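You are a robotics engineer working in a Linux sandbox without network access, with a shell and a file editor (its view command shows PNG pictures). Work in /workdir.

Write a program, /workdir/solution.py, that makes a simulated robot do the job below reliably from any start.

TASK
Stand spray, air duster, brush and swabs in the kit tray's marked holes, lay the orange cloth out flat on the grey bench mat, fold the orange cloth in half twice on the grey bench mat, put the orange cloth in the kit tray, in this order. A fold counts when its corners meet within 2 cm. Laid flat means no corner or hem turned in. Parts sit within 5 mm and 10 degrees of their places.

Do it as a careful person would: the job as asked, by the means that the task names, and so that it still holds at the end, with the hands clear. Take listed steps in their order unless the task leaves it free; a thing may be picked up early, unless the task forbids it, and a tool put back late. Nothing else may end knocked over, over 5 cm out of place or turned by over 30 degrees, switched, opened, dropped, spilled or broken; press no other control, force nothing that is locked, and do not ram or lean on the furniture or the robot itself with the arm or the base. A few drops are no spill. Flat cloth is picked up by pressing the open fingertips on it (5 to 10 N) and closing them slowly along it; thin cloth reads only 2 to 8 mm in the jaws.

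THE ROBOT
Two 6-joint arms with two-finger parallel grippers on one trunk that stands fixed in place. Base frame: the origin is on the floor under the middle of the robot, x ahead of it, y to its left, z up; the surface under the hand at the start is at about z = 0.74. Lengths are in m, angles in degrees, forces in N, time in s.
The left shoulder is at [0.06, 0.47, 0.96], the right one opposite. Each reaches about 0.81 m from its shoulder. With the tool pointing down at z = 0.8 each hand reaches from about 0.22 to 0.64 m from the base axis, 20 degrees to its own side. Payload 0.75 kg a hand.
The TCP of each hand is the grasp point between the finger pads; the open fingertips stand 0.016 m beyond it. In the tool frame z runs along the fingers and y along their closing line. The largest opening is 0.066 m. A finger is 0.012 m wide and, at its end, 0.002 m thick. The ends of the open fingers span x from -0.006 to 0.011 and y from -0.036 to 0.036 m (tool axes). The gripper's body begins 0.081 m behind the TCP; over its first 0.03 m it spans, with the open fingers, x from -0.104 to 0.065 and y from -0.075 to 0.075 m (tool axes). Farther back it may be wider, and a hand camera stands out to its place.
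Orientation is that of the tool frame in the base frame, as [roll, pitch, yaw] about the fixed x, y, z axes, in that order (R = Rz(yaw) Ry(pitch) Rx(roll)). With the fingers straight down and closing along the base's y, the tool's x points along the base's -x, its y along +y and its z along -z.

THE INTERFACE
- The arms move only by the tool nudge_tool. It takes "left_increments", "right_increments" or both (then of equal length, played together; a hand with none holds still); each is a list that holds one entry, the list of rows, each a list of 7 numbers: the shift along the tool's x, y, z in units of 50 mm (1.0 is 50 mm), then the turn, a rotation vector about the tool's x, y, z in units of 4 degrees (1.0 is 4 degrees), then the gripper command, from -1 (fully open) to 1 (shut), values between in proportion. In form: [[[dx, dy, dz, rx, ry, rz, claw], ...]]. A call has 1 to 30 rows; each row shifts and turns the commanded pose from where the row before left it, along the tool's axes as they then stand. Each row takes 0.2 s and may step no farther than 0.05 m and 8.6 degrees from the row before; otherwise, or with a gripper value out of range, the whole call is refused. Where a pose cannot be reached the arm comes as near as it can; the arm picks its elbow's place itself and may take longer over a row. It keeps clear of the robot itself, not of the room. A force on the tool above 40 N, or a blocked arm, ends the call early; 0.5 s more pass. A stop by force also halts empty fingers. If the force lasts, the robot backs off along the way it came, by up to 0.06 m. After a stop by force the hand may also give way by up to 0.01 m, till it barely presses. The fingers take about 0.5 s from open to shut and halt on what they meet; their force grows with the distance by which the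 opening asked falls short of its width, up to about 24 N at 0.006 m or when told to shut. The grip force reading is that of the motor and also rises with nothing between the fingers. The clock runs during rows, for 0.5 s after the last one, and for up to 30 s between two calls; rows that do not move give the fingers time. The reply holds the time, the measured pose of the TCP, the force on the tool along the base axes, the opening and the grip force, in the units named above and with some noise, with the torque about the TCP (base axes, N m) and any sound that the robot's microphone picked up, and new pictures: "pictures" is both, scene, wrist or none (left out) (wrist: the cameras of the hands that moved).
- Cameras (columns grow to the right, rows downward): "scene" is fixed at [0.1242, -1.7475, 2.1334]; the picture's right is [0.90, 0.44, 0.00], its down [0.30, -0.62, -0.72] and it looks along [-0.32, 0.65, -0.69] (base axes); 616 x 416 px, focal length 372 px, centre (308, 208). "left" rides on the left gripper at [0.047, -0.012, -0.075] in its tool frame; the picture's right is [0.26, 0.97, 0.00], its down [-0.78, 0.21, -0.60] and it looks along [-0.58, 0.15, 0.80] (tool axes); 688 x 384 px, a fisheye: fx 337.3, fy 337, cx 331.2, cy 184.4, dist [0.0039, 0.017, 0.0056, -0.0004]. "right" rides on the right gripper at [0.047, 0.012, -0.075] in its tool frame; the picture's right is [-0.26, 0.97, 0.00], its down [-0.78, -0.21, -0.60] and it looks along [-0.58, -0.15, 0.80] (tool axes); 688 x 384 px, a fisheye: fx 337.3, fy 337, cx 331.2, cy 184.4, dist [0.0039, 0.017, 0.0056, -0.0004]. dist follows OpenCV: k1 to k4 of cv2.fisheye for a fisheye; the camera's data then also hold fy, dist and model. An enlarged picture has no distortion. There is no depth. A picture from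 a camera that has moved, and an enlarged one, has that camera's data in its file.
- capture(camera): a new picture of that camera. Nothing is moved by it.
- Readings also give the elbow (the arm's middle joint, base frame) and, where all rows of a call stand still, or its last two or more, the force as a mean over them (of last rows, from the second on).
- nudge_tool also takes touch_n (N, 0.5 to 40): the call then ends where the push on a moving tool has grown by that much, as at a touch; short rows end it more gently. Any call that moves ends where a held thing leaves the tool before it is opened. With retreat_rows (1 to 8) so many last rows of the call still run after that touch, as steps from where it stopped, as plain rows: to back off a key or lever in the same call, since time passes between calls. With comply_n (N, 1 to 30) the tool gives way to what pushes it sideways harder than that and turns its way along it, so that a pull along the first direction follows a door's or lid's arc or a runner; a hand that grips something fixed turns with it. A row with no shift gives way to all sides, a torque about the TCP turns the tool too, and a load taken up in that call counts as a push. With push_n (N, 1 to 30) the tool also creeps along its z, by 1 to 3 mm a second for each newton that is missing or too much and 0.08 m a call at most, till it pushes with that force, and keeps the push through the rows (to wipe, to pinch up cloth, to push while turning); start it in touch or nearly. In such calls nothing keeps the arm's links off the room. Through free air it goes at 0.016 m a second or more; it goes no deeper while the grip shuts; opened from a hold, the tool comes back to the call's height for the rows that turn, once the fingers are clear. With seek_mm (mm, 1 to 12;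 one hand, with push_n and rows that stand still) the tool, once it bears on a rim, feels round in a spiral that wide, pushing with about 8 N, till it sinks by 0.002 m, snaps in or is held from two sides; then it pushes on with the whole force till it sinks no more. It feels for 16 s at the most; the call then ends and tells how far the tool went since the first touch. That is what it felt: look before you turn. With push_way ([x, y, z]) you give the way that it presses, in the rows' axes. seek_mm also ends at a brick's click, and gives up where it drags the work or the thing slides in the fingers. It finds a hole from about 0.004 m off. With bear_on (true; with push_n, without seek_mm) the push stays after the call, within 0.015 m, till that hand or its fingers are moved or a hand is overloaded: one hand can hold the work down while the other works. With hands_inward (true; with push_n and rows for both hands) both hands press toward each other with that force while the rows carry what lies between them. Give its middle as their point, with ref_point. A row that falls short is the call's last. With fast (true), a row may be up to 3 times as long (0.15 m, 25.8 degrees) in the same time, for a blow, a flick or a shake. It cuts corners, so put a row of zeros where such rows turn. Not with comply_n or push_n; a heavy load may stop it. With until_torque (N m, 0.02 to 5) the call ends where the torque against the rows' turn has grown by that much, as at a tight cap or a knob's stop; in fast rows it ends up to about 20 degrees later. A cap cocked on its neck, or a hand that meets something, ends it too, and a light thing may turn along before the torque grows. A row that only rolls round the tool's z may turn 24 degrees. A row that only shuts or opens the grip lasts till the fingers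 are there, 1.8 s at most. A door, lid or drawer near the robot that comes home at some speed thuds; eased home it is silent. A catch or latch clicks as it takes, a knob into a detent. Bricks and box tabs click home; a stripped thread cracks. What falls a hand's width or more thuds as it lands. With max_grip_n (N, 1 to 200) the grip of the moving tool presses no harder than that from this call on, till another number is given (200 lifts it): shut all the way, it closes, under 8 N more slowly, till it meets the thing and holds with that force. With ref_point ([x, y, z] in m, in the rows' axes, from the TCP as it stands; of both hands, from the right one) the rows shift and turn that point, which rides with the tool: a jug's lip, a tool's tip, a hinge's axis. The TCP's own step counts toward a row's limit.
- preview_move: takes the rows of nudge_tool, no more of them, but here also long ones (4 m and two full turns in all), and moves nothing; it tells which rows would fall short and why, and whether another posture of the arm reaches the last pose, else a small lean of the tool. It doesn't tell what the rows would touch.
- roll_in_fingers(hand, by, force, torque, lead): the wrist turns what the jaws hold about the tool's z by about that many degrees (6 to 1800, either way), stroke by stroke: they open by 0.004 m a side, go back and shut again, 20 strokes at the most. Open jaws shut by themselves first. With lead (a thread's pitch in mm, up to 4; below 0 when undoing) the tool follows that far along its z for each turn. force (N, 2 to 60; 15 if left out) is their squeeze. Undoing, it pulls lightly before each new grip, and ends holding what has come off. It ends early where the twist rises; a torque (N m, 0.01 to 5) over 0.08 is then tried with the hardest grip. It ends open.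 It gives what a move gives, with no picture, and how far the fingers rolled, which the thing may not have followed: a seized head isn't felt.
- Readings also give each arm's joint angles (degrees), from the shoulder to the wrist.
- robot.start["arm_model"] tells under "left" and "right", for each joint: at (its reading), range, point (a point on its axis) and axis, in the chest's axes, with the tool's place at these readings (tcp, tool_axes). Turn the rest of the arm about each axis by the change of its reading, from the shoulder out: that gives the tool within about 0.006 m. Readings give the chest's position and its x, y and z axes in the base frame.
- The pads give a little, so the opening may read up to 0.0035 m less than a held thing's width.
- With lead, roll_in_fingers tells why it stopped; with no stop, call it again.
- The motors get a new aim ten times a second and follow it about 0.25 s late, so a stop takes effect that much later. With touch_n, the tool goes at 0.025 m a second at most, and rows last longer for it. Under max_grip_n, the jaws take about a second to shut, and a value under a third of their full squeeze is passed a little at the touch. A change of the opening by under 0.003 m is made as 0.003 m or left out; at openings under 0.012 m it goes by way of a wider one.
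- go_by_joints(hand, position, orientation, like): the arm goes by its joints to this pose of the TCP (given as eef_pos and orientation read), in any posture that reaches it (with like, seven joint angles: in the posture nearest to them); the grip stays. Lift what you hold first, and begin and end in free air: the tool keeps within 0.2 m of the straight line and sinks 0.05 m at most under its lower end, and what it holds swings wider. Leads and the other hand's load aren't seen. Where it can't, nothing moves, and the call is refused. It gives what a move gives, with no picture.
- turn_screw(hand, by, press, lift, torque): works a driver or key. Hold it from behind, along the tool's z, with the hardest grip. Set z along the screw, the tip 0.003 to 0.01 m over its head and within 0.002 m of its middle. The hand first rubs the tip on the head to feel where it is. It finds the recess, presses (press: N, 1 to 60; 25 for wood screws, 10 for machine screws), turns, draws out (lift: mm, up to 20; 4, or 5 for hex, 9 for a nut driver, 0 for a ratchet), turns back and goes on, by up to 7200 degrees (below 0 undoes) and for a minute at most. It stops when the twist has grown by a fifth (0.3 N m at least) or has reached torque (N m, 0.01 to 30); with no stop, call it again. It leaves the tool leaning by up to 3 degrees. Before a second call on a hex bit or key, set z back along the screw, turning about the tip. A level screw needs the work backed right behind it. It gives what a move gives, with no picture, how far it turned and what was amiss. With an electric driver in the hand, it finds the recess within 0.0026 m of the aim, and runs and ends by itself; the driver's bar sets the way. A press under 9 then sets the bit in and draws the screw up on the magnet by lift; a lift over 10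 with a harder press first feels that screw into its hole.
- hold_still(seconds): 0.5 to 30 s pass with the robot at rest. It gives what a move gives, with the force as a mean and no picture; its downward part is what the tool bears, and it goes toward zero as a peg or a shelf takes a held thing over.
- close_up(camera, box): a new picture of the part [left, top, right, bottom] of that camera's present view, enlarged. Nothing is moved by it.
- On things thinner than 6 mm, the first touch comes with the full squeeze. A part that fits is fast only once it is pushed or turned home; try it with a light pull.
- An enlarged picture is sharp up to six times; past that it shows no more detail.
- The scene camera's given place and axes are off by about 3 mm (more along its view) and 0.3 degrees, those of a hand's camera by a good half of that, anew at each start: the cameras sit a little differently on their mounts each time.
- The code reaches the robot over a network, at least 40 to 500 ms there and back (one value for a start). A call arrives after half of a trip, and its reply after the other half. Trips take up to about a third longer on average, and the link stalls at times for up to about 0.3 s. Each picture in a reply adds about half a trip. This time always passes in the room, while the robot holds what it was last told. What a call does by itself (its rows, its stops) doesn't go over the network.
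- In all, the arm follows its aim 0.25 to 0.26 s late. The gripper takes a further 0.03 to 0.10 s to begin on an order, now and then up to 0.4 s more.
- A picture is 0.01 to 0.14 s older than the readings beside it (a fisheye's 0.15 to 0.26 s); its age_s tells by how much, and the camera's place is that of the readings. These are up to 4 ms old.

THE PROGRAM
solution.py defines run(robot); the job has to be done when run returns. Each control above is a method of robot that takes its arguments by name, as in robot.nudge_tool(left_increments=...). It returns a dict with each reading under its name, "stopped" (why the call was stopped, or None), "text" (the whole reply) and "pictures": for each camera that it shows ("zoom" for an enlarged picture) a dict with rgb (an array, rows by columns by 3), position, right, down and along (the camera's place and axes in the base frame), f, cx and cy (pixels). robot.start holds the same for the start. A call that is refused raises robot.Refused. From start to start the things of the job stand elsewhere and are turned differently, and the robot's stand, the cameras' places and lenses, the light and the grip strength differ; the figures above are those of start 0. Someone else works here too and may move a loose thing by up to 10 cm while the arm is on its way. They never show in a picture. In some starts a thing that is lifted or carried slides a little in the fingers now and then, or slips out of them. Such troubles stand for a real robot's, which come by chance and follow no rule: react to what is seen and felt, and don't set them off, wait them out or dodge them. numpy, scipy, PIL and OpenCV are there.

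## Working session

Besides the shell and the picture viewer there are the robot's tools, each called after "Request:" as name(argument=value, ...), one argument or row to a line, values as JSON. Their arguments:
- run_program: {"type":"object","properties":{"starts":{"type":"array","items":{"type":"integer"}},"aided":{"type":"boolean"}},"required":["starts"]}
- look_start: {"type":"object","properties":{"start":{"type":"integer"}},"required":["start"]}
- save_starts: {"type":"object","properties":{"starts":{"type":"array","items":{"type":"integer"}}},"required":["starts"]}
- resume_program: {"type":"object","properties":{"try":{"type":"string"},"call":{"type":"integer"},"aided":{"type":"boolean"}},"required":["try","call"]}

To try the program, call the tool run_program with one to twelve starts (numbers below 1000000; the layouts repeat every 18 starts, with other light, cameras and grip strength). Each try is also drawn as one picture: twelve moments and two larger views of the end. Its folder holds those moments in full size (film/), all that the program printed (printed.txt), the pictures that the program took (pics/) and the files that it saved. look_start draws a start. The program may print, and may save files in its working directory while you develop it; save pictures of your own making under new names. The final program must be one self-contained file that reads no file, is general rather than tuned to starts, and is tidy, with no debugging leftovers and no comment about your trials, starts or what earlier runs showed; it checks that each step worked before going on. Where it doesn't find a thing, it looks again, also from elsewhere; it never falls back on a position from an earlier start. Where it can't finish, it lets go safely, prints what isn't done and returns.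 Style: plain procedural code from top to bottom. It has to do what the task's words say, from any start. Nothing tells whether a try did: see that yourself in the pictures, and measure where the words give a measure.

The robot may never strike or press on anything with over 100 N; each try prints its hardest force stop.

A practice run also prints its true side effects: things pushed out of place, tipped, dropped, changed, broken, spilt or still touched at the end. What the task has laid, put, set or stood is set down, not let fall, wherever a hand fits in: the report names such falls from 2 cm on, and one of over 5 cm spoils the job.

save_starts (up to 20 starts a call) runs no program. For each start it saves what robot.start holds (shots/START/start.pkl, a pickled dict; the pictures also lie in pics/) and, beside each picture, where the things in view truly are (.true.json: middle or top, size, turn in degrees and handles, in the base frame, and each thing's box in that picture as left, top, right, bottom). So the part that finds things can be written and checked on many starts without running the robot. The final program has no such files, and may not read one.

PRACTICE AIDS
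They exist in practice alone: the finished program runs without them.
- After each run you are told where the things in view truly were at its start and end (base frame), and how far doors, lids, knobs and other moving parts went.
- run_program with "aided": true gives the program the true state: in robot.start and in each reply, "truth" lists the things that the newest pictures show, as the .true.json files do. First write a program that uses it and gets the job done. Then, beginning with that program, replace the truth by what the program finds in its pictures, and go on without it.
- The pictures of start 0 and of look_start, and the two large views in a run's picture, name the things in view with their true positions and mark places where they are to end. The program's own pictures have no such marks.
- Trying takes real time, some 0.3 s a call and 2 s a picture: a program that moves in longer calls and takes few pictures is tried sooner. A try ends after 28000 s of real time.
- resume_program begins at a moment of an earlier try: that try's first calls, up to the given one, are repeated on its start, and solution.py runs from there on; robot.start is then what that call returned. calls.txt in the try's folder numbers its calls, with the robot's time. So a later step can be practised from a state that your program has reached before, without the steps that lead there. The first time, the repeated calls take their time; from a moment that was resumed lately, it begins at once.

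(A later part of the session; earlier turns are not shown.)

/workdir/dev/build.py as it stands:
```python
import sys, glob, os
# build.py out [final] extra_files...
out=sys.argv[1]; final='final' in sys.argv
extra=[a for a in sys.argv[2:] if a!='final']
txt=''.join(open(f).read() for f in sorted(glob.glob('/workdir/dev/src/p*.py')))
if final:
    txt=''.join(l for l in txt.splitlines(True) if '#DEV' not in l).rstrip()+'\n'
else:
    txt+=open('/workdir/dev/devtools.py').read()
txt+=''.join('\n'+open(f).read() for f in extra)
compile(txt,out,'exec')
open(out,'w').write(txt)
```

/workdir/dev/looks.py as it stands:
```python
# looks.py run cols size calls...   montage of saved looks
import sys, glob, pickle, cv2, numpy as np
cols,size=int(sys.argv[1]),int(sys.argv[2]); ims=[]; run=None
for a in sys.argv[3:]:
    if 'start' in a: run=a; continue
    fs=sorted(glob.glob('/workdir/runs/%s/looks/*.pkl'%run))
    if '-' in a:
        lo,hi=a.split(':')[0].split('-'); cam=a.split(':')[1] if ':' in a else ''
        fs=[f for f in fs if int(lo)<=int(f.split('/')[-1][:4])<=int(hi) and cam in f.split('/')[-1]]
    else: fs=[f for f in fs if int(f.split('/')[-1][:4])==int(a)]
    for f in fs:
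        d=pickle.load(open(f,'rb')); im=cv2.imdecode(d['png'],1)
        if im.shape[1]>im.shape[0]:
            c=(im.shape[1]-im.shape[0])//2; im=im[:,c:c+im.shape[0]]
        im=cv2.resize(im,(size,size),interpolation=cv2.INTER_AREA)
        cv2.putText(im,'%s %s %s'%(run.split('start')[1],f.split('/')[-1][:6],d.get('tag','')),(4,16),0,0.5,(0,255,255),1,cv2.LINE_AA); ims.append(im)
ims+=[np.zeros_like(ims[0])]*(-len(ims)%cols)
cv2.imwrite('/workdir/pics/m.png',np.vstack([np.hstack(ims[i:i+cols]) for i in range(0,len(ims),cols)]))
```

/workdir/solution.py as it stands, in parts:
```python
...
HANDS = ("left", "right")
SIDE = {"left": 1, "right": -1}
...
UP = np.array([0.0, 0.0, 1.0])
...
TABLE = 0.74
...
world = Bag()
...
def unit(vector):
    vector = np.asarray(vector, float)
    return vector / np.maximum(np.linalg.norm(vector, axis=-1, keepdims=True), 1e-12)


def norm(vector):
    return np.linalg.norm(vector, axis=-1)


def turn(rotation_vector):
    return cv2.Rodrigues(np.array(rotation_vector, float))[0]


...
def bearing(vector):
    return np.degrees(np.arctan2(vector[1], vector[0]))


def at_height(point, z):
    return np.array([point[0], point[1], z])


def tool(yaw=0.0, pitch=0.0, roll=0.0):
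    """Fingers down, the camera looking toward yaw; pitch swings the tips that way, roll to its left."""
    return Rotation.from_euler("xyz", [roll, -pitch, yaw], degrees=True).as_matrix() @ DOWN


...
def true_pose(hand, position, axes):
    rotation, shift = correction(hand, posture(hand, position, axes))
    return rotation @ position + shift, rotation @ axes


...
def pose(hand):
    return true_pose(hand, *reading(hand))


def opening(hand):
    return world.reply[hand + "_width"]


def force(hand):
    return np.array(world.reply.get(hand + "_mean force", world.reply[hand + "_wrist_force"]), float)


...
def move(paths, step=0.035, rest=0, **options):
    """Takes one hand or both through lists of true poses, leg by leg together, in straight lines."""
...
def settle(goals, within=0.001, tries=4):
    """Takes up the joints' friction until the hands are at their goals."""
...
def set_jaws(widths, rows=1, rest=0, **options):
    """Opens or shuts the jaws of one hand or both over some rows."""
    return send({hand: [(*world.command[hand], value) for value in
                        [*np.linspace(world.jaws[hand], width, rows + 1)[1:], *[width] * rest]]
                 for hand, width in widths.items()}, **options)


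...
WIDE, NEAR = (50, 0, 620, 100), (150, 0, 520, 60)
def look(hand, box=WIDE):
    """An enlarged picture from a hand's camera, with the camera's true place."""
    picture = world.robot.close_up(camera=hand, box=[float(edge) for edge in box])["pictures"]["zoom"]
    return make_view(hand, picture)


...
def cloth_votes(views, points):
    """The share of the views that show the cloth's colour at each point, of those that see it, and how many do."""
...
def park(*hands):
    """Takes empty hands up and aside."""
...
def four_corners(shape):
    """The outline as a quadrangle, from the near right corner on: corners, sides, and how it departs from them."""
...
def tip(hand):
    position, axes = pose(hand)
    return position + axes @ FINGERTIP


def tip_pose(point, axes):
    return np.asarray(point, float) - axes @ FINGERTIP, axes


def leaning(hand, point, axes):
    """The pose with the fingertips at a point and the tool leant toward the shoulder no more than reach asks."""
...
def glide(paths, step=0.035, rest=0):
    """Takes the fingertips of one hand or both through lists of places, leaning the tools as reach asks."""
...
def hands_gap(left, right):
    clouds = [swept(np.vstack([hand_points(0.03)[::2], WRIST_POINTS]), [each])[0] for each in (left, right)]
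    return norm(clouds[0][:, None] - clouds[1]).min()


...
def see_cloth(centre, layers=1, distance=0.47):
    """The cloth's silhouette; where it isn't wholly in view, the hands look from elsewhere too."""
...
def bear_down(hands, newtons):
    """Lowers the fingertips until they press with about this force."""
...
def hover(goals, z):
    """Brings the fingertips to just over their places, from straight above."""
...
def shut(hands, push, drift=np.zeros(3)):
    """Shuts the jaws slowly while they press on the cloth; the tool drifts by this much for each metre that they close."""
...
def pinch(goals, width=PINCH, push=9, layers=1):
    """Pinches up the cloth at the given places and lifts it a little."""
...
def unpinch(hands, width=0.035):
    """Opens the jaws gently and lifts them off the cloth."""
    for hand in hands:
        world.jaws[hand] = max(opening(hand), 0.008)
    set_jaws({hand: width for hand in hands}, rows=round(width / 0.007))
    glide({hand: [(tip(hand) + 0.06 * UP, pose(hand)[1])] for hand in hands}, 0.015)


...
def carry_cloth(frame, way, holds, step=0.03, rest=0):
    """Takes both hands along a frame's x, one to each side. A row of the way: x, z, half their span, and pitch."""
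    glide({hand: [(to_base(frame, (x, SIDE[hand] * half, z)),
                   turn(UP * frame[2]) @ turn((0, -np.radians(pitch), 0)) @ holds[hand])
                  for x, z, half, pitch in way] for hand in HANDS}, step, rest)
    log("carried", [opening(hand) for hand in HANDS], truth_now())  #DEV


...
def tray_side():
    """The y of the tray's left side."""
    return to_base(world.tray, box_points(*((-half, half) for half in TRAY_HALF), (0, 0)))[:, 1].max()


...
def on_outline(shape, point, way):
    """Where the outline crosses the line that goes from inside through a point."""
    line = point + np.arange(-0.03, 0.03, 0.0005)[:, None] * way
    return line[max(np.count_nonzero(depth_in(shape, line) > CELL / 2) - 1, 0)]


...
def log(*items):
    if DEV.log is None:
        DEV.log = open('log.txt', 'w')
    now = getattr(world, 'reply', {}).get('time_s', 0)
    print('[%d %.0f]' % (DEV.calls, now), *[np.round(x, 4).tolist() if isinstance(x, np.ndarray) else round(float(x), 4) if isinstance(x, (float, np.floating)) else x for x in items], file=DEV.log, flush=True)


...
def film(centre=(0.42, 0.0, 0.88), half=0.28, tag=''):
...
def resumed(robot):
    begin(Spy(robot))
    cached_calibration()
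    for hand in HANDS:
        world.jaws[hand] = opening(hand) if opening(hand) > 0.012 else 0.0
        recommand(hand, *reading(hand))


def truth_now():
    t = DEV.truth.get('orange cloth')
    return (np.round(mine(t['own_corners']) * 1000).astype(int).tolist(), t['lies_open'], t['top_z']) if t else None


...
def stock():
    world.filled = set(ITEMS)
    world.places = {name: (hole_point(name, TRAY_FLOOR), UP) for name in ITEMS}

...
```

```bash
cd /workdir; R=$(ls runs | tail -1); echo $R; cat runs/$R/log.txt | cut -c1-220; python3 dev/looks.py 5 380 $R 8-200
```

```text
049_start4
[5 429] SEEN cover 0.51 mid [405, 60] sides [316, 151, 314, 153] diag [347, 351] bends [87, 85, 69, 80] dent 1 bulge 7 turn 0 
[5 429]   TRUE 0.51 top 0.759 sides [4, 318, 18, 317] diag [319, 316] [[246, 134, 756], [247, 130, 748], [565, 118, 744], [563, 136, 743]] 
[8 436] touch 0.7421 [-0.5, 1.2, 3.7]
[15 447] down [('right', array([-0.0424, -3.2142,  3.0671]), np.float64(11.4))]
[17 452] pinched [0.0058]
[22 457] after lift [0.4082, 0.0029, 0.7934] ([[251, 118, 756], [250, 119, 750], [563, 115, 743], [558, 123, 746]], 0.46, 0.811)
[24 458] slid [-0.6253, 47.4008, 35.0163] [-1.5, 2.3, 1.7] ([[252, 118, 756], [250, 119, 750], [563, 115, 743], [558, 123, 746]], 0.46, 0.811)
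[25 459] slid [-0.8042, 36.7311, 19.2025] [-2.0, 2.0, 1.4] ([[252, 118, 756], [250, 119, 750], [563, 115, 743], [558, 123, 746]], 0.46, 0.811)
[26 460] slid [-0.9128, 21.2072, 9.0325] [-3.2, 1.5, 0.6] ([[252, 118, 756], [250, 119, 750], [563, 115, 743], [558, 123, 746]], 0.46, 0.811)
[28 461] slid [1.3674, 7.3337, 7.6876] [-2.0, 1.8, 1.2] ([[252, 118, 756], [250, 119, 750], [563, 115, 743], [558, 123, 746]], 0.46, 0.811)
[30 462] slid [-0.9558, -7.6122, 8.4238] [-3.3, 2.8, 0.6] ([[252, 118, 756], [250, 119, 750], [563, 115, 743], [558, 123, 746]], 0.46, 0.811)
[32 463] slid [2.036, -22.878, 7.7027] [-2.9, 3.1, 2.3] ([[255, 119, 756], [250, 119, 751], [562, 115, 743], [556, 124, 746]], 0.45, 0.811)
[37 466] down [4.065, -24.4837, 2.7884] [-2.4, 3.6, 11.7] 0.0599
[39 470] left 0.0024 0.0058 ([[272, 127, 754], [268, 124, 750], [562, 115, 743], [553, 124, 747]], 0.42, 0.812)
[42 472] half 0.0648
[43 475] carried [0.0024, 0.0055] ([[374, 137, 768], [334, 62, 752], [464, 95, 743], [422, 135, 760]], 0.18, 0.914)
[44 477] carried [0.0024, 0.0055] ([[514, 114, 776], [450, -18, 751], [492, 49, 743], [552, 109, 769]], 0.15, 0.924)
[46 477] hang2 cloth [[0.506, 0.114, 0.777], [0.45, -0.018, 0.751], [0.492, 0.049, 0.743], [0.552, 0.109, 0.769]] 0.15 0.924
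[47 481] carried [0.0022, 0.0058] ([[455, 114, 758], [448, -17, 743], [492, 49, 743], [491, 108, 759]], 0.29, 0.787)
[53 495] SEEN cover 0.30 mid [424, 21] sides [151, 188, 159, 148] diag [214, 240] bends [56, 37, 71, 70] dent 2 bulge 21 turn 1 
[53 495]   TRUE 0.3 top 0.786 sides [131, 79, 59, 36] diag [74, 133] [[457, 114, 758], [448, -17, 743], [492, 49, 743], [493, 108, 759]] SPREAD 133
[64 508] stroke [0.4261, 0.0236, 0.7562] [-4.6, -5.9, 2.6] ([[462, 115, 755], [448, -16, 742], [492, 49, 743], [498, 108, 751]], 0.31, 0.785)
[66 509] stroke [0.4221, 0.021, 0.7518] [5.1, 6.6, 4.0] ([[461, 114, 757], [448, -17, 742], [492, 49, 743], [496, 104, 753]], 0.31, 0.784)
[68 510] stroke [0.4163, 0.0189, 0.751] [6.5, 6.8, 2.9] ([[455, 112, 760], [448, -17, 742], [492, 49, 743], [491, 102, 761]], 0.3, 0.785)
[70 511] stroke [0.4102, 0.0163, 0.7507] [7.8, 6.5, 3.2] ([[472, 116, 743], [448, -17, 742], [492, 49, 743], [486, 93, 748]], 0.3, 0.789)
[72 512] stroke [0.4045, 0.0148, 0.7506] [7.1, 6.2, 1.7] ([[472, 116, 743], [448, -17, 742], [492, 49, 743], [485, 89, 751]], 0.3, 0.789)
[74 513] stroke [0.3963, 0.014, 0.7506] [7.5, 5.9, 3.0] ([[472, 116, 743], [448, -17, 742], [492, 49, 743], [485, 89, 751]], 0.3, 0.787)
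[78 518] SEEN cover 0.30 mid [416, 18] sides [150, 199, 140, 147] diag [202, 245] bends [49, 59, 76, 81] dent 5 bulge 35 turn 0 
[78 518]   TRUE 0.31 top 0.785 sides [135, 79, 45, 25] diag [70, 115] [[472, 116, 743], [448, -17, 743], [492, 49, 743], [483, 93, 746]] SPREAD 135
```

View /workdir/pics/m.png

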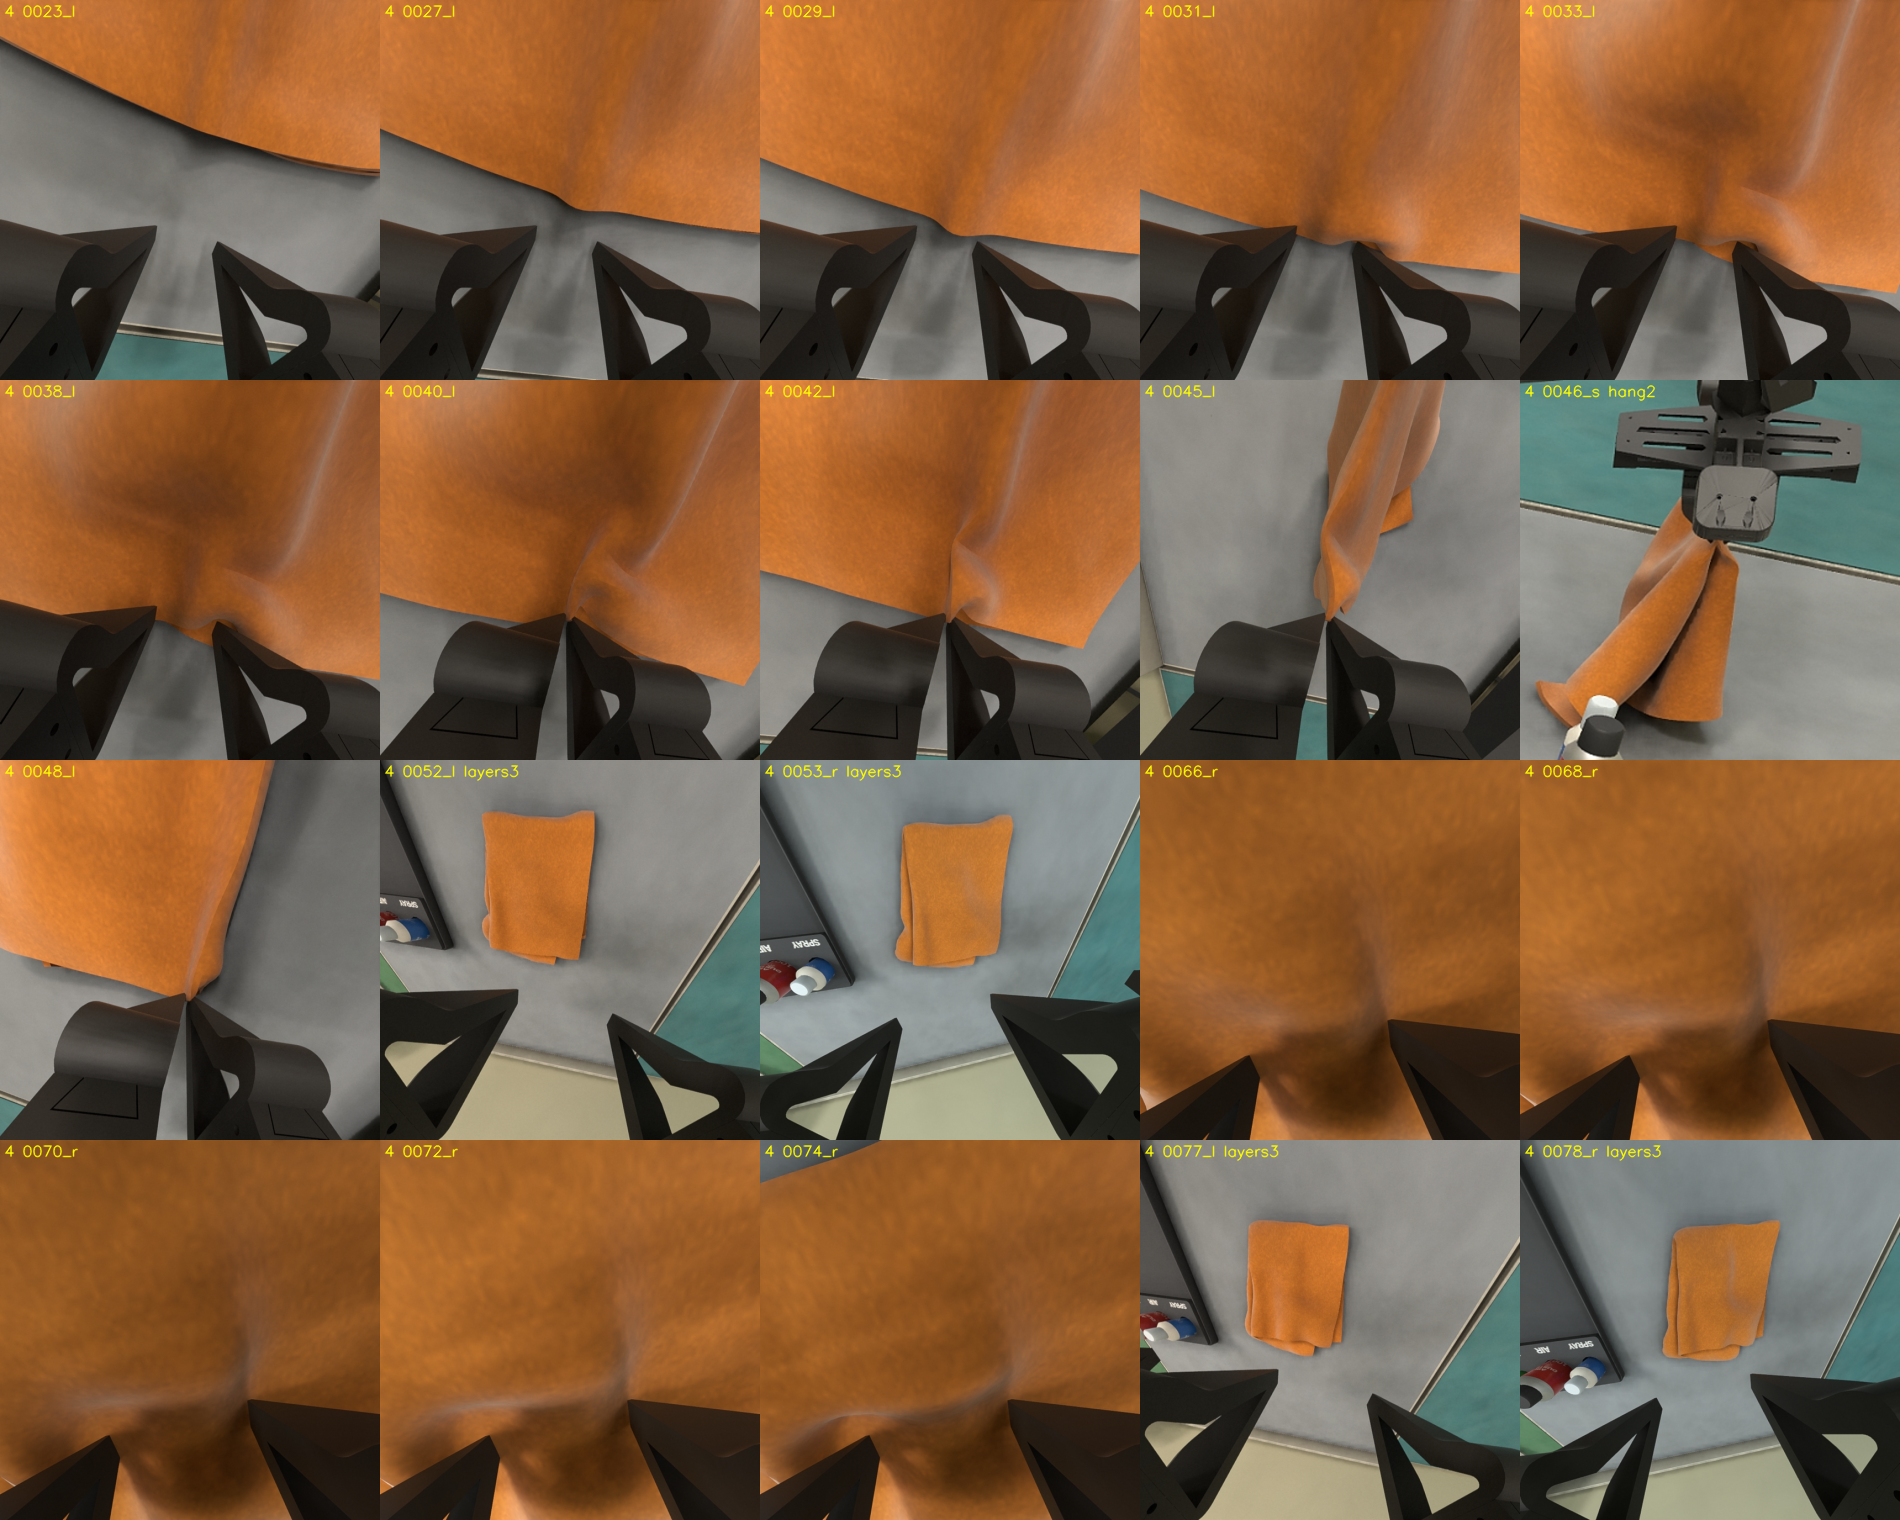

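```bash
cd /workdir
for r in 035_start4 037_start4 040_start4; do echo == $r; grep -v TEXT runs/$r/log.txt | cut -c1-230 | tail -24; done; for s in 9 12 17; do echo == $s; grep -A22 FLAT runs/042_start$s/log.txt | grep -v TEXT | cut -c1-200 | head -40; done
```

```text
== 035_start4
[4 427] strip [0.4033, -0.0168, 0.74] [0.4058, 0.1422, 0.74] 0.159
[9 442] pinch left 0.04 [-3.9, 1.6, 8.6, np.float64(7.1)] [0.7, 1.3, 8.4, 4.58, 0.005] lifted 0.0048
[11 444] peeled cloth [[0.272, 0.152, 0.75], [0.248, 0.129, 0.751], [0.564, 0.119, 0.744], [0.526, 0.152, 0.743]] 0.48 0.772
[16 455] exposed cloth [[0.271, 0.152, 0.751], [0.248, 0.129, 0.751], [0.565, 0.119, 0.744], [0.528, 0.152, 0.743]] 0.49 0.773
[16 455] edge moved -0.005
[16 455] gap 0.0404 [np.float64(17.383828531084042), np.float64(19.174288701572095)]
[23 464] STOP stopped in row 5 (right hand): the held thing left the tool; the commanded pose is now the measured one
[28 471] pinch left 0.05 [-1.4, 1.1, 5.7, np.float64(9.3)] [2.2, -0.5, 5.5, 10.75, 0.005] lifted 0.005
[28 471] pinch right 0.05 [-0.3, -2.7, 5.2, np.float64(7.3)] [2.7, -1.8, 5.3, 6.9, 0.0074] lifted 0.0072
[30 471] gripped cloth [[0.282, 0.149, 0.753], [0.266, 0.133, 0.75], [0.545, 0.128, 0.744], [0.517, 0.15, 0.743]] 0.46 0.79
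[33 476] hang2 cloth [[0.474, 0.078, 0.781], [0.483, 0.078, 0.776], [0.509, 0.086, 0.773], [0.518, 0.092, 0.792]] 0.11 0.937
[35 479] laid2 cloth [[0.437, 0.082, 0.743], [0.449, 0.086, 0.743], [0.454, 0.088, 0.751], [0.45, 0.091, 0.757]] 0.24 0.784
[41 493] fold2 cloth [[0.437, 0.082, 0.743], [0.449, 0.086, 0.743], [0.455, 0.088, 0.751], [0.45, 0.092, 0.757]] 0.25 0.783
[41 493] apart [[-11.0, -5.0], [1.0, -1.0], [7.0, 1.0], [2.0, 5.0]] max 0.019
== 037_start4
[4 495] corner [0.302, -0.062, 0.74]
[16 509] right tip [-0.8002, -0.6882, 5.5346] [0.2, 0.2, 6.2]
[18 512] right shut [7.5456, 7.7698, 7.3617] [-0.6, -1.9, 10.8] 0.0096
[20 512] gripped cloth [[0.436, 0.081, 0.743], [0.448, 0.085, 0.743], [0.452, 0.086, 0.75], [0.443, 0.087, 0.758]] 0.24 0.774
[20 512] room [0.0479, 0.0558, 0.0624, 0.0708, 0.0676, 0.0446] [31.464, 36.8781, 33.8226, 29.562, 13.8551, 2.3881]
[22 514] drag cloth [[0.342, 0.006, 0.743], [0.349, 0.009, 0.747], [0.351, 0.01, 0.753], [0.343, 0.01, 0.76]] 0.22 0.83
[24 516] drag cloth [[0.298, -0.048, 0.743], [0.304, -0.043, 0.747], [0.307, -0.042, 0.753], [0.3, -0.043, 0.759]] 0.21 0.842
[26 518] drag cloth [[0.269, -0.109, 0.743], [0.275, -0.104, 0.746], [0.278, -0.103, 0.752], [0.271, -0.106, 0.759]] 0.23 0.839
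[28 520] drag cloth [[0.269, -0.221, 0.747], [0.278, -0.215, 0.749], [0.282, -0.213, 0.757], [0.276, -0.222, 0.763]] 0.24 0.791
[29 520] laid cloth [[0.269, -0.221, 0.747], [0.278, -0.215, 0.749], [0.283, -0.213, 0.757], [0.276, -0.222, 0.763]] 0.24 0.791
[34 532] end cloth [[0.269, -0.221, 0.747], [0.279, -0.214, 0.749], [0.283, -0.212, 0.757], [0.276, -0.221, 0.764]] 0.25 0.778
[34 532] apart [[-8.0, -4.0], [2.0, 3.0], [6.0, 5.0], [-1.0, -4.0]] max 0.0166
== 040_start4
[5 429] SEEN cover 0.51 mid [405, 60] sides [316, 151, 314, 153] diag [347, 351] bends [85, 85, 69, 82] dent 1 bulge 7 turn 0 
[5 429]   TRUE 0.51 top 0.759 sides [4, 318, 18, 317] diag [319, 316] [[246, 134, 756], [247, 130, 748], [565, 118, 744], [563, 136, 743]] 
[10 438] down [('left', array([-0.8451,  0.5338,  8.0831]), np.float64(5.9))]
[12 442] pinched [0.0031]
[17 450] bare -0.005 ([[293, 155, 751], [252, 130, 754], [565, 119, 744], [529, 152, 743]], 0.49, 0.769)
[17 450] gap 0.051
[22 459] down [('left', array([-3.4474,  3.2176,  4.9429]), np.float64(8.0)), ('right', array([-0.2865, -2.5083,  2.537 ]), np.float64(11.3))]
[24 468] pinched [0.0036, 0.006]
[25 470] carried [0.0036, 0.0048] ([[385, 127, 757], [391, 129, 757], [414, 131, 756], [421, 148, 776]], 0.1, 0.915)
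[26 472] carried [0.0036, 0.0046] ([[490, 107, 767], [496, 107, 767], [522, 108, 767], [528, 122, 786]], 0.11, 0.93)
[27 472] hang2 cloth [[0.485, 0.107, 0.767], [0.49, 0.107, 0.767], [0.515, 0.108, 0.766], [0.523, 0.122, 0.785]] 0.1 0.93
[28 476] carried [0.0036, 0.0048] ([[435, 98, 743], [444, 104, 743], [447, 106, 751], [446, 117, 754]], 0.26, 0.782)
[33 490] SEEN cover 0.26 mid [373, 33] sides [160, 156, 149, 153] diag [217, 219] bends [63, 77, 73, 66] dent 2 bulge 10 turn 1 
[33 490]   TRUE 0.27 top 0.776 sides [11, 4, 10, 21] diag [15, 13] [[435, 98, 743], [444, 104, 743], [447, 107, 752], [444, 117, 755]] SPREAD 21
[33 490] folded_twice True
== 9
[314 431] FLAT
[321 441] down [('left', array([ 0.7521, -1.0207,  5.2613]), np.float64(9.6)), ('right', array([-0.6246,  1.1363,  2.3768]), np.float64(8.0))]
[323 448] pinched [0.0044, 0.0038]
[324 450] carried [0.0044, 0.0038] ([[420, -131, 758], [440, -129, 756], [418, 181, 754], [410, 182, 757]], 0.1, 0.913)
[325 452] carried [0.0044, 0.0037] ([[290, -14, 778], [299, -21, 776], [526, 192, 772], [521, 195, 775]], 0.1, 0.933)
[326 456] carried [0.0043, 0.0034] ([[258, 179, 776], [258, 160, 778], [570, 175, 755], [570, 181, 754]], 0.09, 0.931)
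[327 459] carried [0.0043, 0.0037] ([[266, 134, 746], [265, 123, 743], [580, 123, 743], [582, 127, 749]], 0.48, 0.776)
[333 476] SEEN cover 0.51 mid [427, 57] sides [318, 154, 316, 143] diag [349, 352] bends [94, 74, 72, 77] dent 2 bulge 10 turn -3 
[333 476]   TRUE 0.5 top 0.772 sides [11, 316, 4, 317] diag [315, 318] [[266, 134, 746], [265, 123, 743], [581, 121, 743], [583, 125, 749]] 
[333 476] FOLDED1
[340 487] down [('left', array([ 0.5679, -0.6692,  9.5821]), np.float64(5.9))]
[342 496] pinched [0.0061]
[347 504] bare -0.004 ([[308, 156, 743], [265, 123, 743], [581, 121, 743], [523, 139, 748]], 0.47, 0.782)
[347 504] gap 0.0565
[355 516] down [('left', array([ 0.9118, -0.0832,  6.3944]), np.float64(11.1)), ('right', array([-0.9727,  0.1952,  3.2814]), np.float64(10.1))]
[357 525] pinched [0.0038, 0.0079]
[358 528] carried [0.0038, 0.0079] ([[417, 148, 797], [426, 119, 745], [447, 126, 778], [442, 131, 821]], 0.1, 0.935)
[359 530] carried [0.0038, 0.0078] ([[477, 126, 810], [494, 101, 759], [514, 105, 792], [512, 112, 835]], 0.1, 0.95)
[360 530] hang2 cloth [[0.481, 0.127, 0.81], [0.497, 0.101, 0.759], [0.515, 0.105, 0.792], [0.512, 0.112, 0.835]] 0.1 0.951
[361 533] carried [0.0038, 0.0077] ([[405, 131, 744], [459, 97, 745], [439, 107, 751], [413, 113, 764]], 0.26, 0.805)
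[366 547] SEEN cover 0.27 mid [366, 39] sides [148, 135, 171, 145] diag [211, 212] bends [57, 70, 78, 85] dent 4 bulge 26 turn -1 
[366 547]   TRUE 0.27 top 0.79 sides [64, 22, 29, 19] diag [42, 51] [[405, 131, 744], [459, 97, 745], [439, 107, 751], [411, 113, 760]] SPREAD 64
[366 547] hems [(0.194, [[0.286, 0.108], [0.438, -0.039]]), (0.193, [[0.458, 0.093], [0.286, 0.108]]), (0.189, [[0.292, -0.038], [0.458, 0.093]])] 0.1372 (49, True, 0.12148673088423914, [([0.436, 0.08
== 12
[257 365] FLAT
[264 376] down [('left', array([-0.083 ,  0.3811,  4.1876]), np.float64(8.6)), ('right', array([1.6961, 0.1946, 2.9061]), np.float64(9.0))]
[265 376] STOP stopped in row 2 (left hand): the held thing left the tool; the commanded pose is now the measured one
[266 379] STOP stopped in row 1 (left hand): the held thing left the tool; the commanded pose is now the measured one
[271 385] pinched [0.0062, 0.0054]
[272 388] carried [0.0062, 0.0054] ([[375, 153, 770], [406, -153, 757], [417, -165, 756], [420, 148, 743]], 0.13, 0.912)
[273 390] carried [0.0042, 0.0053] ([[515, 211, 787], [311, -20, 773], [310, -36, 774], [524, 193, 759]], 0.09, 0.931)
[274 394] carried [0.0042, 0.0054] ([[576, 202, 771], [263, 192, 770], [254, 182, 769], [559, 185, 743]], 0.11, 0.923)
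[275 398] carried [0.0042, 0.0054] ([[586, 117, 751], [270, 136, 753], [256, 131, 745], [574, 131, 743]], 0.49, 0.776)
[281 416] SEEN cover 0.52 mid [421, 59] sides [318, 142, 330, 148] diag [354, 356] bends [78, 69, 65, 57] dent 7 bulge 16 turn -1 
[281 416]   TRUE 0.52 top 0.758 sides [317, 15, 318, 18] diag [330, 304] [[586, 117, 751], [270, 136, 753], [256, 130, 745], [574, 130, 743]] 
[281 416] hems [(0.364, [[0.262, -0.018], [0.58, -0.024]]), (0.324, [[0.589, 0.115], [0.259, 0.13]]), (0.196, [[0.262, -0.018], [0.46, -0.015]])] 0.3225 (-89, False, 0.14489759902959287, [([0.274, 0.0
[287 426] down [('left', array([ 0.3901, -0.7519,  7.0653]), np.float64(9.9)), ('right', array([2.6444, 1.3983, 7.8295]), np.float64(7.4))]
[289 435] pinched [0.0082, 0.0074]
[291 444] carried [0.0069, 0.0061] ([[692, -162, 961], [678, 150, 953], [675, 175, 943], [659, -130, 882]], 0.16, 1.067)
[292 444] hang cloth [[0.691, -0.163, 0.96], [0.682, 0.15, 0.954], [0.68, 0.175, 0.943], [0.672, -0.131, 0.884]] 0.16 1.067
[293 450] carried [0.0064, 0.0062] ([[375, -168, 748], [395, 148, 752], [386, 175, 746], [433, -137, 746]], 0.5, 0.781)
[298 459] SEEN cover 0.53 mid [340, -1] sides [177, 315, 129, 321] diag [362, 341] bends [124, 80, 73, 79] dent 7 bulge 22 turn 0 PART
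[298 459]   TRUE 0.53 top 0.765 sides [317, 28, 315, 65] diag [343, 287] [[375, -168, 749], [395, 148, 752], [386, 175, 746], [432, -137, 745]] 
[301 462] SEEN cover 0.54 mid [340, -1] sides [180, 314, 134, 307] diag [353, 342] bends [77, 84, 71, 69] dent 10 bulge 26 turn 0 
[301 462]   TRUE 0.53 top 0.765 sides [317, 28, 315, 65] diag [343, 287] [[375, -168, 749], [395, 148, 752], [386, 175, 746], [432, -137, 745]] 
[301 462] hems [(0.365, [[0.431, -0.136], [0.386, 0.175]]), (0.274, [[0.252, 0.155], [0.252, -0.151]]), (0.222, [[0.252, -0.151], [0.431, -0.136]])] 0.3214 (-9, True, 0.14967489677456358, [([0.358, 0.
[308 473] down [('left', array([0.9772, 0.1344, 3.671 ]), np.float64(11.7)), ('right', array([ 0.4414, -0.3638,  3.7421]), np.float64(10.6))]
--
[339 531] FLAT
[346 542] down [('left', array([ 0.0019, -0.3214,  4.1573]), np.float64(10.9)), ('right', array([-0.2466, -0.596 ,  2.5016]), np.float64(9.7))]
[348 552] pinched [0.0045, 0.0056]
[349 554] carried [0.0043, 0.0056] ([[403, -157, 761], [382, 156, 774], [411, 145, 743], [411, -166, 759]], 0.09, 0.916)
[350 556] carried [0.0045, 0.0056] ([[299, -11, 777], [517, 213, 789], [524, 189, 759], [296, -22, 777]], 0.08, 0.933)
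[351 560] carried [0.0045, 0.0056] ([[265, 185, 769], [579, 185, 771], [566, 176, 743], [254, 180, 772]], 0.08, 0.924)
[352 564] carried [0.0045, 0.0056] ([[270, 138, 748], [587, 116, 748], [576, 136, 743], [260, 130, 743]], 0.49, 0.777)
[358 582] SEEN cover 0.51 mid [423, 61] sides [320, 138, 317, 157] diag [353, 349] bends [85, 79, 61, 46] dent 6 bulge 17 turn -1 
[358 582]   TRUE 0.52 top 0.759 sides [318, 21, 316, 12] diag [306, 327] [[270, 137, 747], [587, 116, 749], [576, 134, 743], [260, 130, 743]] 
[358 582] hems [(0.373, [[0.262, -0.019], [0.581, -0.021]]), (0.324, [[0.589, 0.115], [0.271, 0.138]]), (0.306, [[0.569, 0.135], [0.271, 0.138]])] 0.3273 (-89, False, 0.14294515228543453, [([0.272, 0.
[366 593] down [('left', array([ 0.9361, -0.6382,  6.6357]), np.float64(8.1)), ('right', array([1.3959, 2.7007, 9.3458]), np.float64(8.2))]
[368 602] pinched [0.009, 0.0029]
[371 612] carried [0.0077, 0.0027] ([[682, 162, 957], [695, -150, 941], [703, -120, 878], [678, 179, 953]], 0.2, 1.066)
[372 612] hang cloth [[0.674, 0.162, 0.957], [0.695, -0.15, 0.941], [0.703, -0.12, 0.877], [0.668, 0.179, 0.953]] 0.19 1.066
[373 617] carried [0.0067, 0.0026] ([[393, 155, 746], [386, -159, 744], [437, -136, 743], [382, 174, 743]], 0.47, 0.781)
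[378 631] SEEN cover 0.49 mid [348, -1] sides [175, 313, 127, 288] diag [339, 331] bends [82, 80, 74, 64] dent 21 bulge 25 turn 1 PART
== 17
[356 476] FLAT
[363 486] down [('left', array([ 0.4165, -0.6605,  3.2119]), np.float64(8.1)), ('right', array([-0.1345, -0.5079,  1.7514]), np.float64(10.9))]
[365 496] pinched [0.0037, 0.005]
[366 498] carried [0.0037, 0.005] ([[380, 174, 762], [412, -130, 757], [428, -138, 758], [414, 175, 757]], 0.1, 0.916)
[367 501] carried [0.0037, 0.005] ([[513, 211, 776], [304, -15, 774], [305, -24, 774], [530, 194, 773]], 0.08, 0.932)
[368 504] carried [0.0037, 0.005] ([[572, 200, 760], [266, 179, 773], [261, 170, 770], [576, 178, 755]], 0.09, 0.925)
[369 508] carried [0.0037, 0.005] ([[584, 127, 751], [268, 134, 748], [267, 128, 743], [581, 116, 743]], 0.48, 0.78)
[375 521] SEEN cover 0.51 mid [423, 58] sides [317, 138, 315, 155] diag [350, 346] bends [75, 84, 69, 74] dent 1 bulge 8 turn 0 
[375 521]   TRUE 0.51 top 0.779 sides [316, 6, 314, 11] diag [317, 314] [[584, 126, 751], [268, 134, 748], [267, 128, 743], [581, 115, 743]] 
[375 521] hems [(0.375, [[0.265, -0.018], [0.584, -0.01]]), (0.367, [[0.585, 0.128], [0.269, 0.135]]), (0.21, [[0.269, 0.135], [0.265, -0.018]])] 0.3293 (-92, False, 0.1428461046707879, [([0.275, 0.01
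[382 530] down [('left', array([ 0.5995, -1.5348,  6.0688]), np.float64(8.2)), ('right', array([2.8708, 0.1176, 7.0458]), np.float64(9.6))]
[383 530] STOP stopped in row 5 (right hand): the held thing left the tool; the commanded pose is now the measured one
[385 541] pinched [0.0084, 0.0056]
[388 551] carried [0.0077, 0.0053] ([[711, -126, 957], [681, 181, 954], [676, 207, 945], [658, -95, 874]], 0.18, 1.065)
[389 551] hang cloth [[0.711, -0.126, 0.957], [0.68, 0.181, 0.954], [0.675, 0.207, 0.944], [0.662, -0.096, 0.875]] 0.17 1.065
[390 556] carried [0.0074, 0.0053] ([[384, -136, 747], [394, 180, 748], [383, 207, 743], [434, -106, 743]], 0.49, 0.782)
[395 564] SEEN cover 0.53 mid [339, 29] sides [177, 314, 129, 315] diag [357, 340] bends [123, 78, 79, 86] dent 6 bulge 23 turn 0 PART
[395 564]   TRUE 0.53 top 0.762 sides [316, 29, 317, 57] diag [343, 289] [[385, -136, 750], [394, 180, 748], [383, 207, 743], [434, -106, 743]] 
[398 566] SEEN cover 0.53 mid [340, 31] sides [173, 314, 140, 304] diag [347, 346] bends [67, 79, 78, 88] dent 10 bulge 26 turn 3 
[398 566]   TRUE 0.53 top 0.762 sides [316, 29, 317, 57] diag [343, 289] [[385, -136, 750], [394, 180, 748], [383, 207, 743], [434, -106, 743]] 
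[398 566] hems [(0.37, [[0.434, -0.104], [0.383, 0.207]]), (0.269, [[0.246, 0.186], [0.262, -0.118]]), (0.207, [[0.262, -0.118], [0.434, -0.104]])] 0.3261 (-9, True, 0.1527053378609704, [([0.357, 0.19
[405 577] down [('left', array([ 0.3244, -1.0824,  4.3503]), np.float64(8.1)), ('right', array([ 0.5594, -0.3383,  3.1831]), np.float64(8.1))]
[406 577] STOP stopped in row 5 (right hand): the held thing left the tool; the commanded pose is now the measured one
```

```bash
cd /workdir; cat > dev/e24.py <<'EOF'
def withdraw(hands, width=0.035):
    for hand in hands:
        world.jaws[hand] = max(opening(hand), 0.008)
    set_jaws({hand: width for hand in hands}, rows=round(width / 0.007))
    glide({hand: [(tip(hand) - 0.05 * pose(hand)[1][:, 2] + 0.005 * UP, pose(hand)[1])] for hand in hands}, 0.015)


def fold2(shape, peel=0.035):
    corners = four_corners(shape).corners
    along = unit(corners[1:3].sum(0) - corners[::3].sum(0))
    across = np.cross(UP, along)
    closed = on_outline(shape, corners[:2].mean(0), -across)
    opened = on_outline(shape, corners[2:].mean(0), across)
    holds = {hand: tool(90 * SIDE[hand], -pitch) for hand, pitch in zip(HANDS, (10, 20))}
    axes = {hand: turn(UP * np.radians(bearing(along))) @ holds[hand] for hand in HANDS}
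    world.jaws['left'] = 0.04
    hover({'left': (opened + 0.03 * across, axes['left'])}, TABLE + 0.004)
    bear_down(['left'], 4)
    z0 = tip('left')[2]
    log('touch', z0, force('left'))
    pinch({'right': (closed + 0.013 * across, axes['right']), 'left': (opened - 0.014 * across, axes['left'])}, 0.044, 7, layers=2)
    look('left', WIDE)
    glide({'left': [(at_height(opened - (0.014 + peel) * across, TABLE + 0.022), axes['left'])]}, 0.012, rest=1)
    log('peeled', (tip('left') - opened) * 1000, hands_gap(pose('left'), pose('right')), truth_now())
    look('left', WIDE)
    unpinch(['left'], 0.025)
    world.jaws['left'] = 0.042
    glide({"left": [(opened + 0.04 * across + 0.06 * UP, axes['left'])]}, 0.02, rest=2)
    line = at_height(opened, TABLE + 0.004) + np.arange(0.02, -0.05, -0.001)[:, None] * across
    bare = line[cloth_votes([look("left", NEAR)], line)[0] > 0.5][0]
    log("bare", (bare - opened) @ across, truth_now())
    for out, up in ((0.035, 0.035), (0.028, 0.018), (0.016, 0.010), (0.003, 0.008), (-0.011, 0.008)):
        settle({'left': tip_pose(at_height(bare + out * across, z0 + up), axes['left'])}, tries=1)
        log('slid', (tip('left') - at_height(bare, z0)) * 1000, force('left'))
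        if out < 0.01: look('left', WIDE)
    bear_down(['left'], 9)
    log('down', (tip('left') - at_height(bare, z0)) * 1000, force('left'), truth_now())
    look('left', WIDE)
    shut(['left'], 9)
    log('left', opening('left'), opening('right'), truth_now())
    look('left', WIDE)
    points = {hand: tip(hand) for hand in HANDS}
    here = (*(points["left"] + points["right"])[:2] / 2, np.radians(bearing(along)))
    half = norm((points["left"] - points["right"])[:2]) / 2 + 0.005
    log('half', half)
    carry_cloth(here, [(0, 0.84, half, 0), (0, 0.93, half, 0)], holds, 0.025)
    there = (0.44, max(0.04, tray_side() + 0.2), 0.0)
    carry_cloth(there, [(0.085, 0.92, half, 5)], holds, rest=3)
    look('left', WIDE)
    film((0.55, there[1], 0.85), 0.15, tag="hang2")
    carry_cloth(there, [(0.05, 0.885, half, 10), (-0.055, 0.795, half, 15), (-0.10, 0.772, half, 15)], holds, 0.025)
    look('left', WIDE)
    withdraw(HANDS)
    return see_cloth((0.42, there[1]), 3, 0.34)


def run(robot):
    resumed(robot)
    stock()
    shape = fold2(see_cloth((0.42, 0.06), 2))
    park('left')
    world.jaws['right'] = 0.05
    ax = leaning('right', at_height(shape.middle, TABLE + 0.02), tool(0, 8))[1]
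    hover({'right': (shape.middle, ax)}, TABLE + 0.03)
    bear_down(['right'], 3)
    log('stroke', tip('right'), force('right'), truth_now())
    for k in range(5):
        position, axes = true_pose('right', *world.command['right'])
        move({'right': [(position + [-0.009, 0, 0], axes)]}, 0.01)
        look('right', NEAR)
        log('stroke', tip('right'), force('right'), truth_now())
    glide({'right': [(tip('right') + 0.06 * UP, ax)]}, 0.02)
    see_cloth((0.40, shape.middle[1]), 3, 0.34)
EOF
python3 dev/build.py solution.py dev/e24.py
```

```text
(no output)
```

Request:
resume_program(
  try="033_start4",
  call=305,
  aided=true,
)

```text
start 4: the program ran to its end; ended at 521 s after 69 calls; force stops 0; side effects: none; picture: runs/050_start4/film.png
truly, at the start (base frame, m): screen spray bottle middle [0.259, 0.098, 0.795], turned 136.0 degrees; air duster can middle [0.602, 0.207, 0.802], turned -110.0 degrees; keyboard brush middle [0.29, 0.163, 0.788], turned -58.0 degrees; swab tube middle [0.378, 0.142, 0.783], turned -144.0 degrees; orange cloth middle [0.449, -0.031, 0.759], its own corners [[0.348, 0.009, 0.767], [0.433, -0.053, 0.743], [0.527, -0.183, 0.748], [0.535, 0.1, 0.745]], 38% lying open; grey bench mat top [0.484, -0.048, 0.74], turned -90.0 degrees; kit tray top [0.315, -0.29, 0.744], turned -90.0 degrees; kit tray middle [0.355, -0.29, 0.757], turned -90.0 degrees
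truly, at the end (base frame, m): screen spray bottle middle [0.473, -0.211, 0.799], turned 98.0 degrees; air duster can middle [0.471, -0.267, 0.806], turned -105.0 degrees; keyboard brush middle [0.471, -0.323, 0.792], turned -67.0 degrees; swab tube middle [0.471, -0.371, 0.787], turned -132.0 degrees; orange cloth middle [0.382, 0.042, 0.752], its own corners [[0.436, 0.13, 0.743], [0.458, 0.111, 0.743], [0.464, 0.116, 0.746], [0.444, 0.119, 0.76]], 27% lying open; grey bench mat top [0.484, -0.048, 0.74], turned -90.0 degrees; kit tray top [0.315, -0.29, 0.744], turned -90.0 degrees; kit tray middle [0.355, -0.29, 0.757], turned -90.0 degrees
```

```bash
cd /workdir; R=$(ls runs | tail -1); echo $R; cat runs/$R/log.txt | cut -c1-220; python3 dev/looks.py 5 380 $R 8-200
```

```text
050_start4
[5 429] SEEN cover 0.51 mid [405, 60] sides [316, 151, 314, 153] diag [347, 351] bends [87, 85, 69, 80] dent 1 bulge 7 turn 0 
[5 429]   TRUE 0.51 top 0.759 sides [4, 318, 18, 317] diag [319, 316] [[246, 134, 756], [247, 130, 748], [565, 118, 744], [563, 136, 743]] 
[8 436] touch 0.7418 [-1.0, 1.8, 5.4]
[13 445] down [('right', array([-1.3363, -3.1287,  3.7041]), np.float64(6.2)), ('left', array([-0.3666,  1.6816,  7.0553]), np.float64(6.1))]
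[15 454] pinched [0.0067, 0.0048]
[17 456] peeled [-2.1254, -43.1114, 15.1128] 0.031 ([[268, 138, 752], [249, 128, 752], [561, 118, 743], [537, 137, 744]], 0.47, 0.776)
[22 461] bare -0.011 ([[267, 138, 753], [249, 128, 752], [561, 118, 743], [538, 137, 744]], 0.47, 0.776)
[23 462] slid [-2.4701, 39.7547, 42.9184] [-1.6, 2.5, 1.5]
[24 463] slid [-0.8608, 31.294, 26.4497] [-2.3, 2.0, 0.7]
[25 464] slid [-0.0971, 17.4481, 11.2087] [-2.2, 2.0, 1.5]
[26 465] slid [0.1391, 2.1861, 7.9833] [-2.6, 2.6, 0.3]
[28 466] slid [1.7095, -11.3733, 8.3551] [-2.5, 3.1, 1.2]
[31 468] down [2.4634, -11.3292, 2.6182] [-3.8, 4.6, 7.8] ([[268, 138, 752], [250, 128, 752], [561, 118, 743], [536, 136, 744]], 0.47, 0.777)
[33 476] left 0.0065 0.0065 ([[284, 142, 752], [267, 133, 751], [548, 126, 743], [526, 140, 744]], 0.45, 0.781)
[34 476] half 0.0683
[35 479] carried [0.0041, 0.0065] ([[360, 133, 793], [362, 121, 771], [417, 135, 768], [421, 147, 800]], 0.14, 0.94)
[36 481] carried [0.0041, 0.0062] ([[505, 119, 788], [509, 108, 767], [552, 119, 770], [555, 130, 799]], 0.11, 0.94)
[38 481] hang2 cloth [[0.495, 0.12, 0.789], [0.491, 0.109, 0.77], [0.54, 0.12, 0.768], [0.545, 0.13, 0.798]] 0.12 0.94
[39 485] carried [0.0038, 0.0065] ([[439, 127, 743], [475, 112, 743], [481, 118, 747], [461, 125, 756]], 0.26, 0.79)
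[45 500] SEEN cover 0.27 mid [397, 42] sides [160, 150, 174, 140] diag [220, 222] bends [72, 85, 70, 78] dent 3 bulge 14 turn 0 
[45 500]   TRUE 0.28 top 0.772 sides [38, 9, 21, 22] diag [43, 18] [[439, 127, 743], [474, 112, 743], [481, 117, 747], [461, 124, 756]] SPREAD 43
[54 511] stroke [0.397, 0.0423, 0.7566] [-1.8, -3.0, 2.4] ([[439, 127, 743], [474, 112, 743], [481, 117, 747], [461, 124, 756]], 0.28, 0.772)
[56 512] stroke [0.3957, 0.04, 0.7519] [6.2, 9.3, 3.7] ([[439, 127, 743], [474, 112, 743], [481, 117, 747], [461, 124, 757]], 0.28, 0.772)
[58 513] stroke [0.3915, 0.0372, 0.7517] [7.9, 6.4, 3.3] ([[439, 127, 743], [473, 111, 743], [480, 117, 747], [459, 121, 758]], 0.27, 0.77)
[60 514] stroke [0.3854, 0.035, 0.7511] [6.5, 7.2, 3.3] ([[439, 127, 743], [467, 110, 743], [474, 115, 746], [453, 119, 759]], 0.27, 0.778)
[62 515] stroke [0.3793, 0.0331, 0.7516] [7.4, 6.6, 3.4] ([[439, 127, 743], [462, 109, 743], [468, 114, 746], [448, 116, 760]], 0.27, 0.781)
[64 516] stroke [0.3732, 0.032, 0.7513] [7.5, 6.2, 4.6] ([[439, 127, 743], [461, 108, 743], [467, 113, 746], [447, 116, 760]], 0.27, 0.782)
[68 520] SEEN cover 0.27 mid [386, 40] sides [158, 138, 170, 145] diag [214, 218] bends [66, 66, 66, 72] dent 0 bulge 13 turn 3 
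[68 520]   TRUE 0.27 top 0.78 sides [29, 8, 20, 14] diag [31, 16] [[439, 127, 743], [461, 108, 743], [467, 113, 746], [447, 116, 760]] SPREAD 31
```

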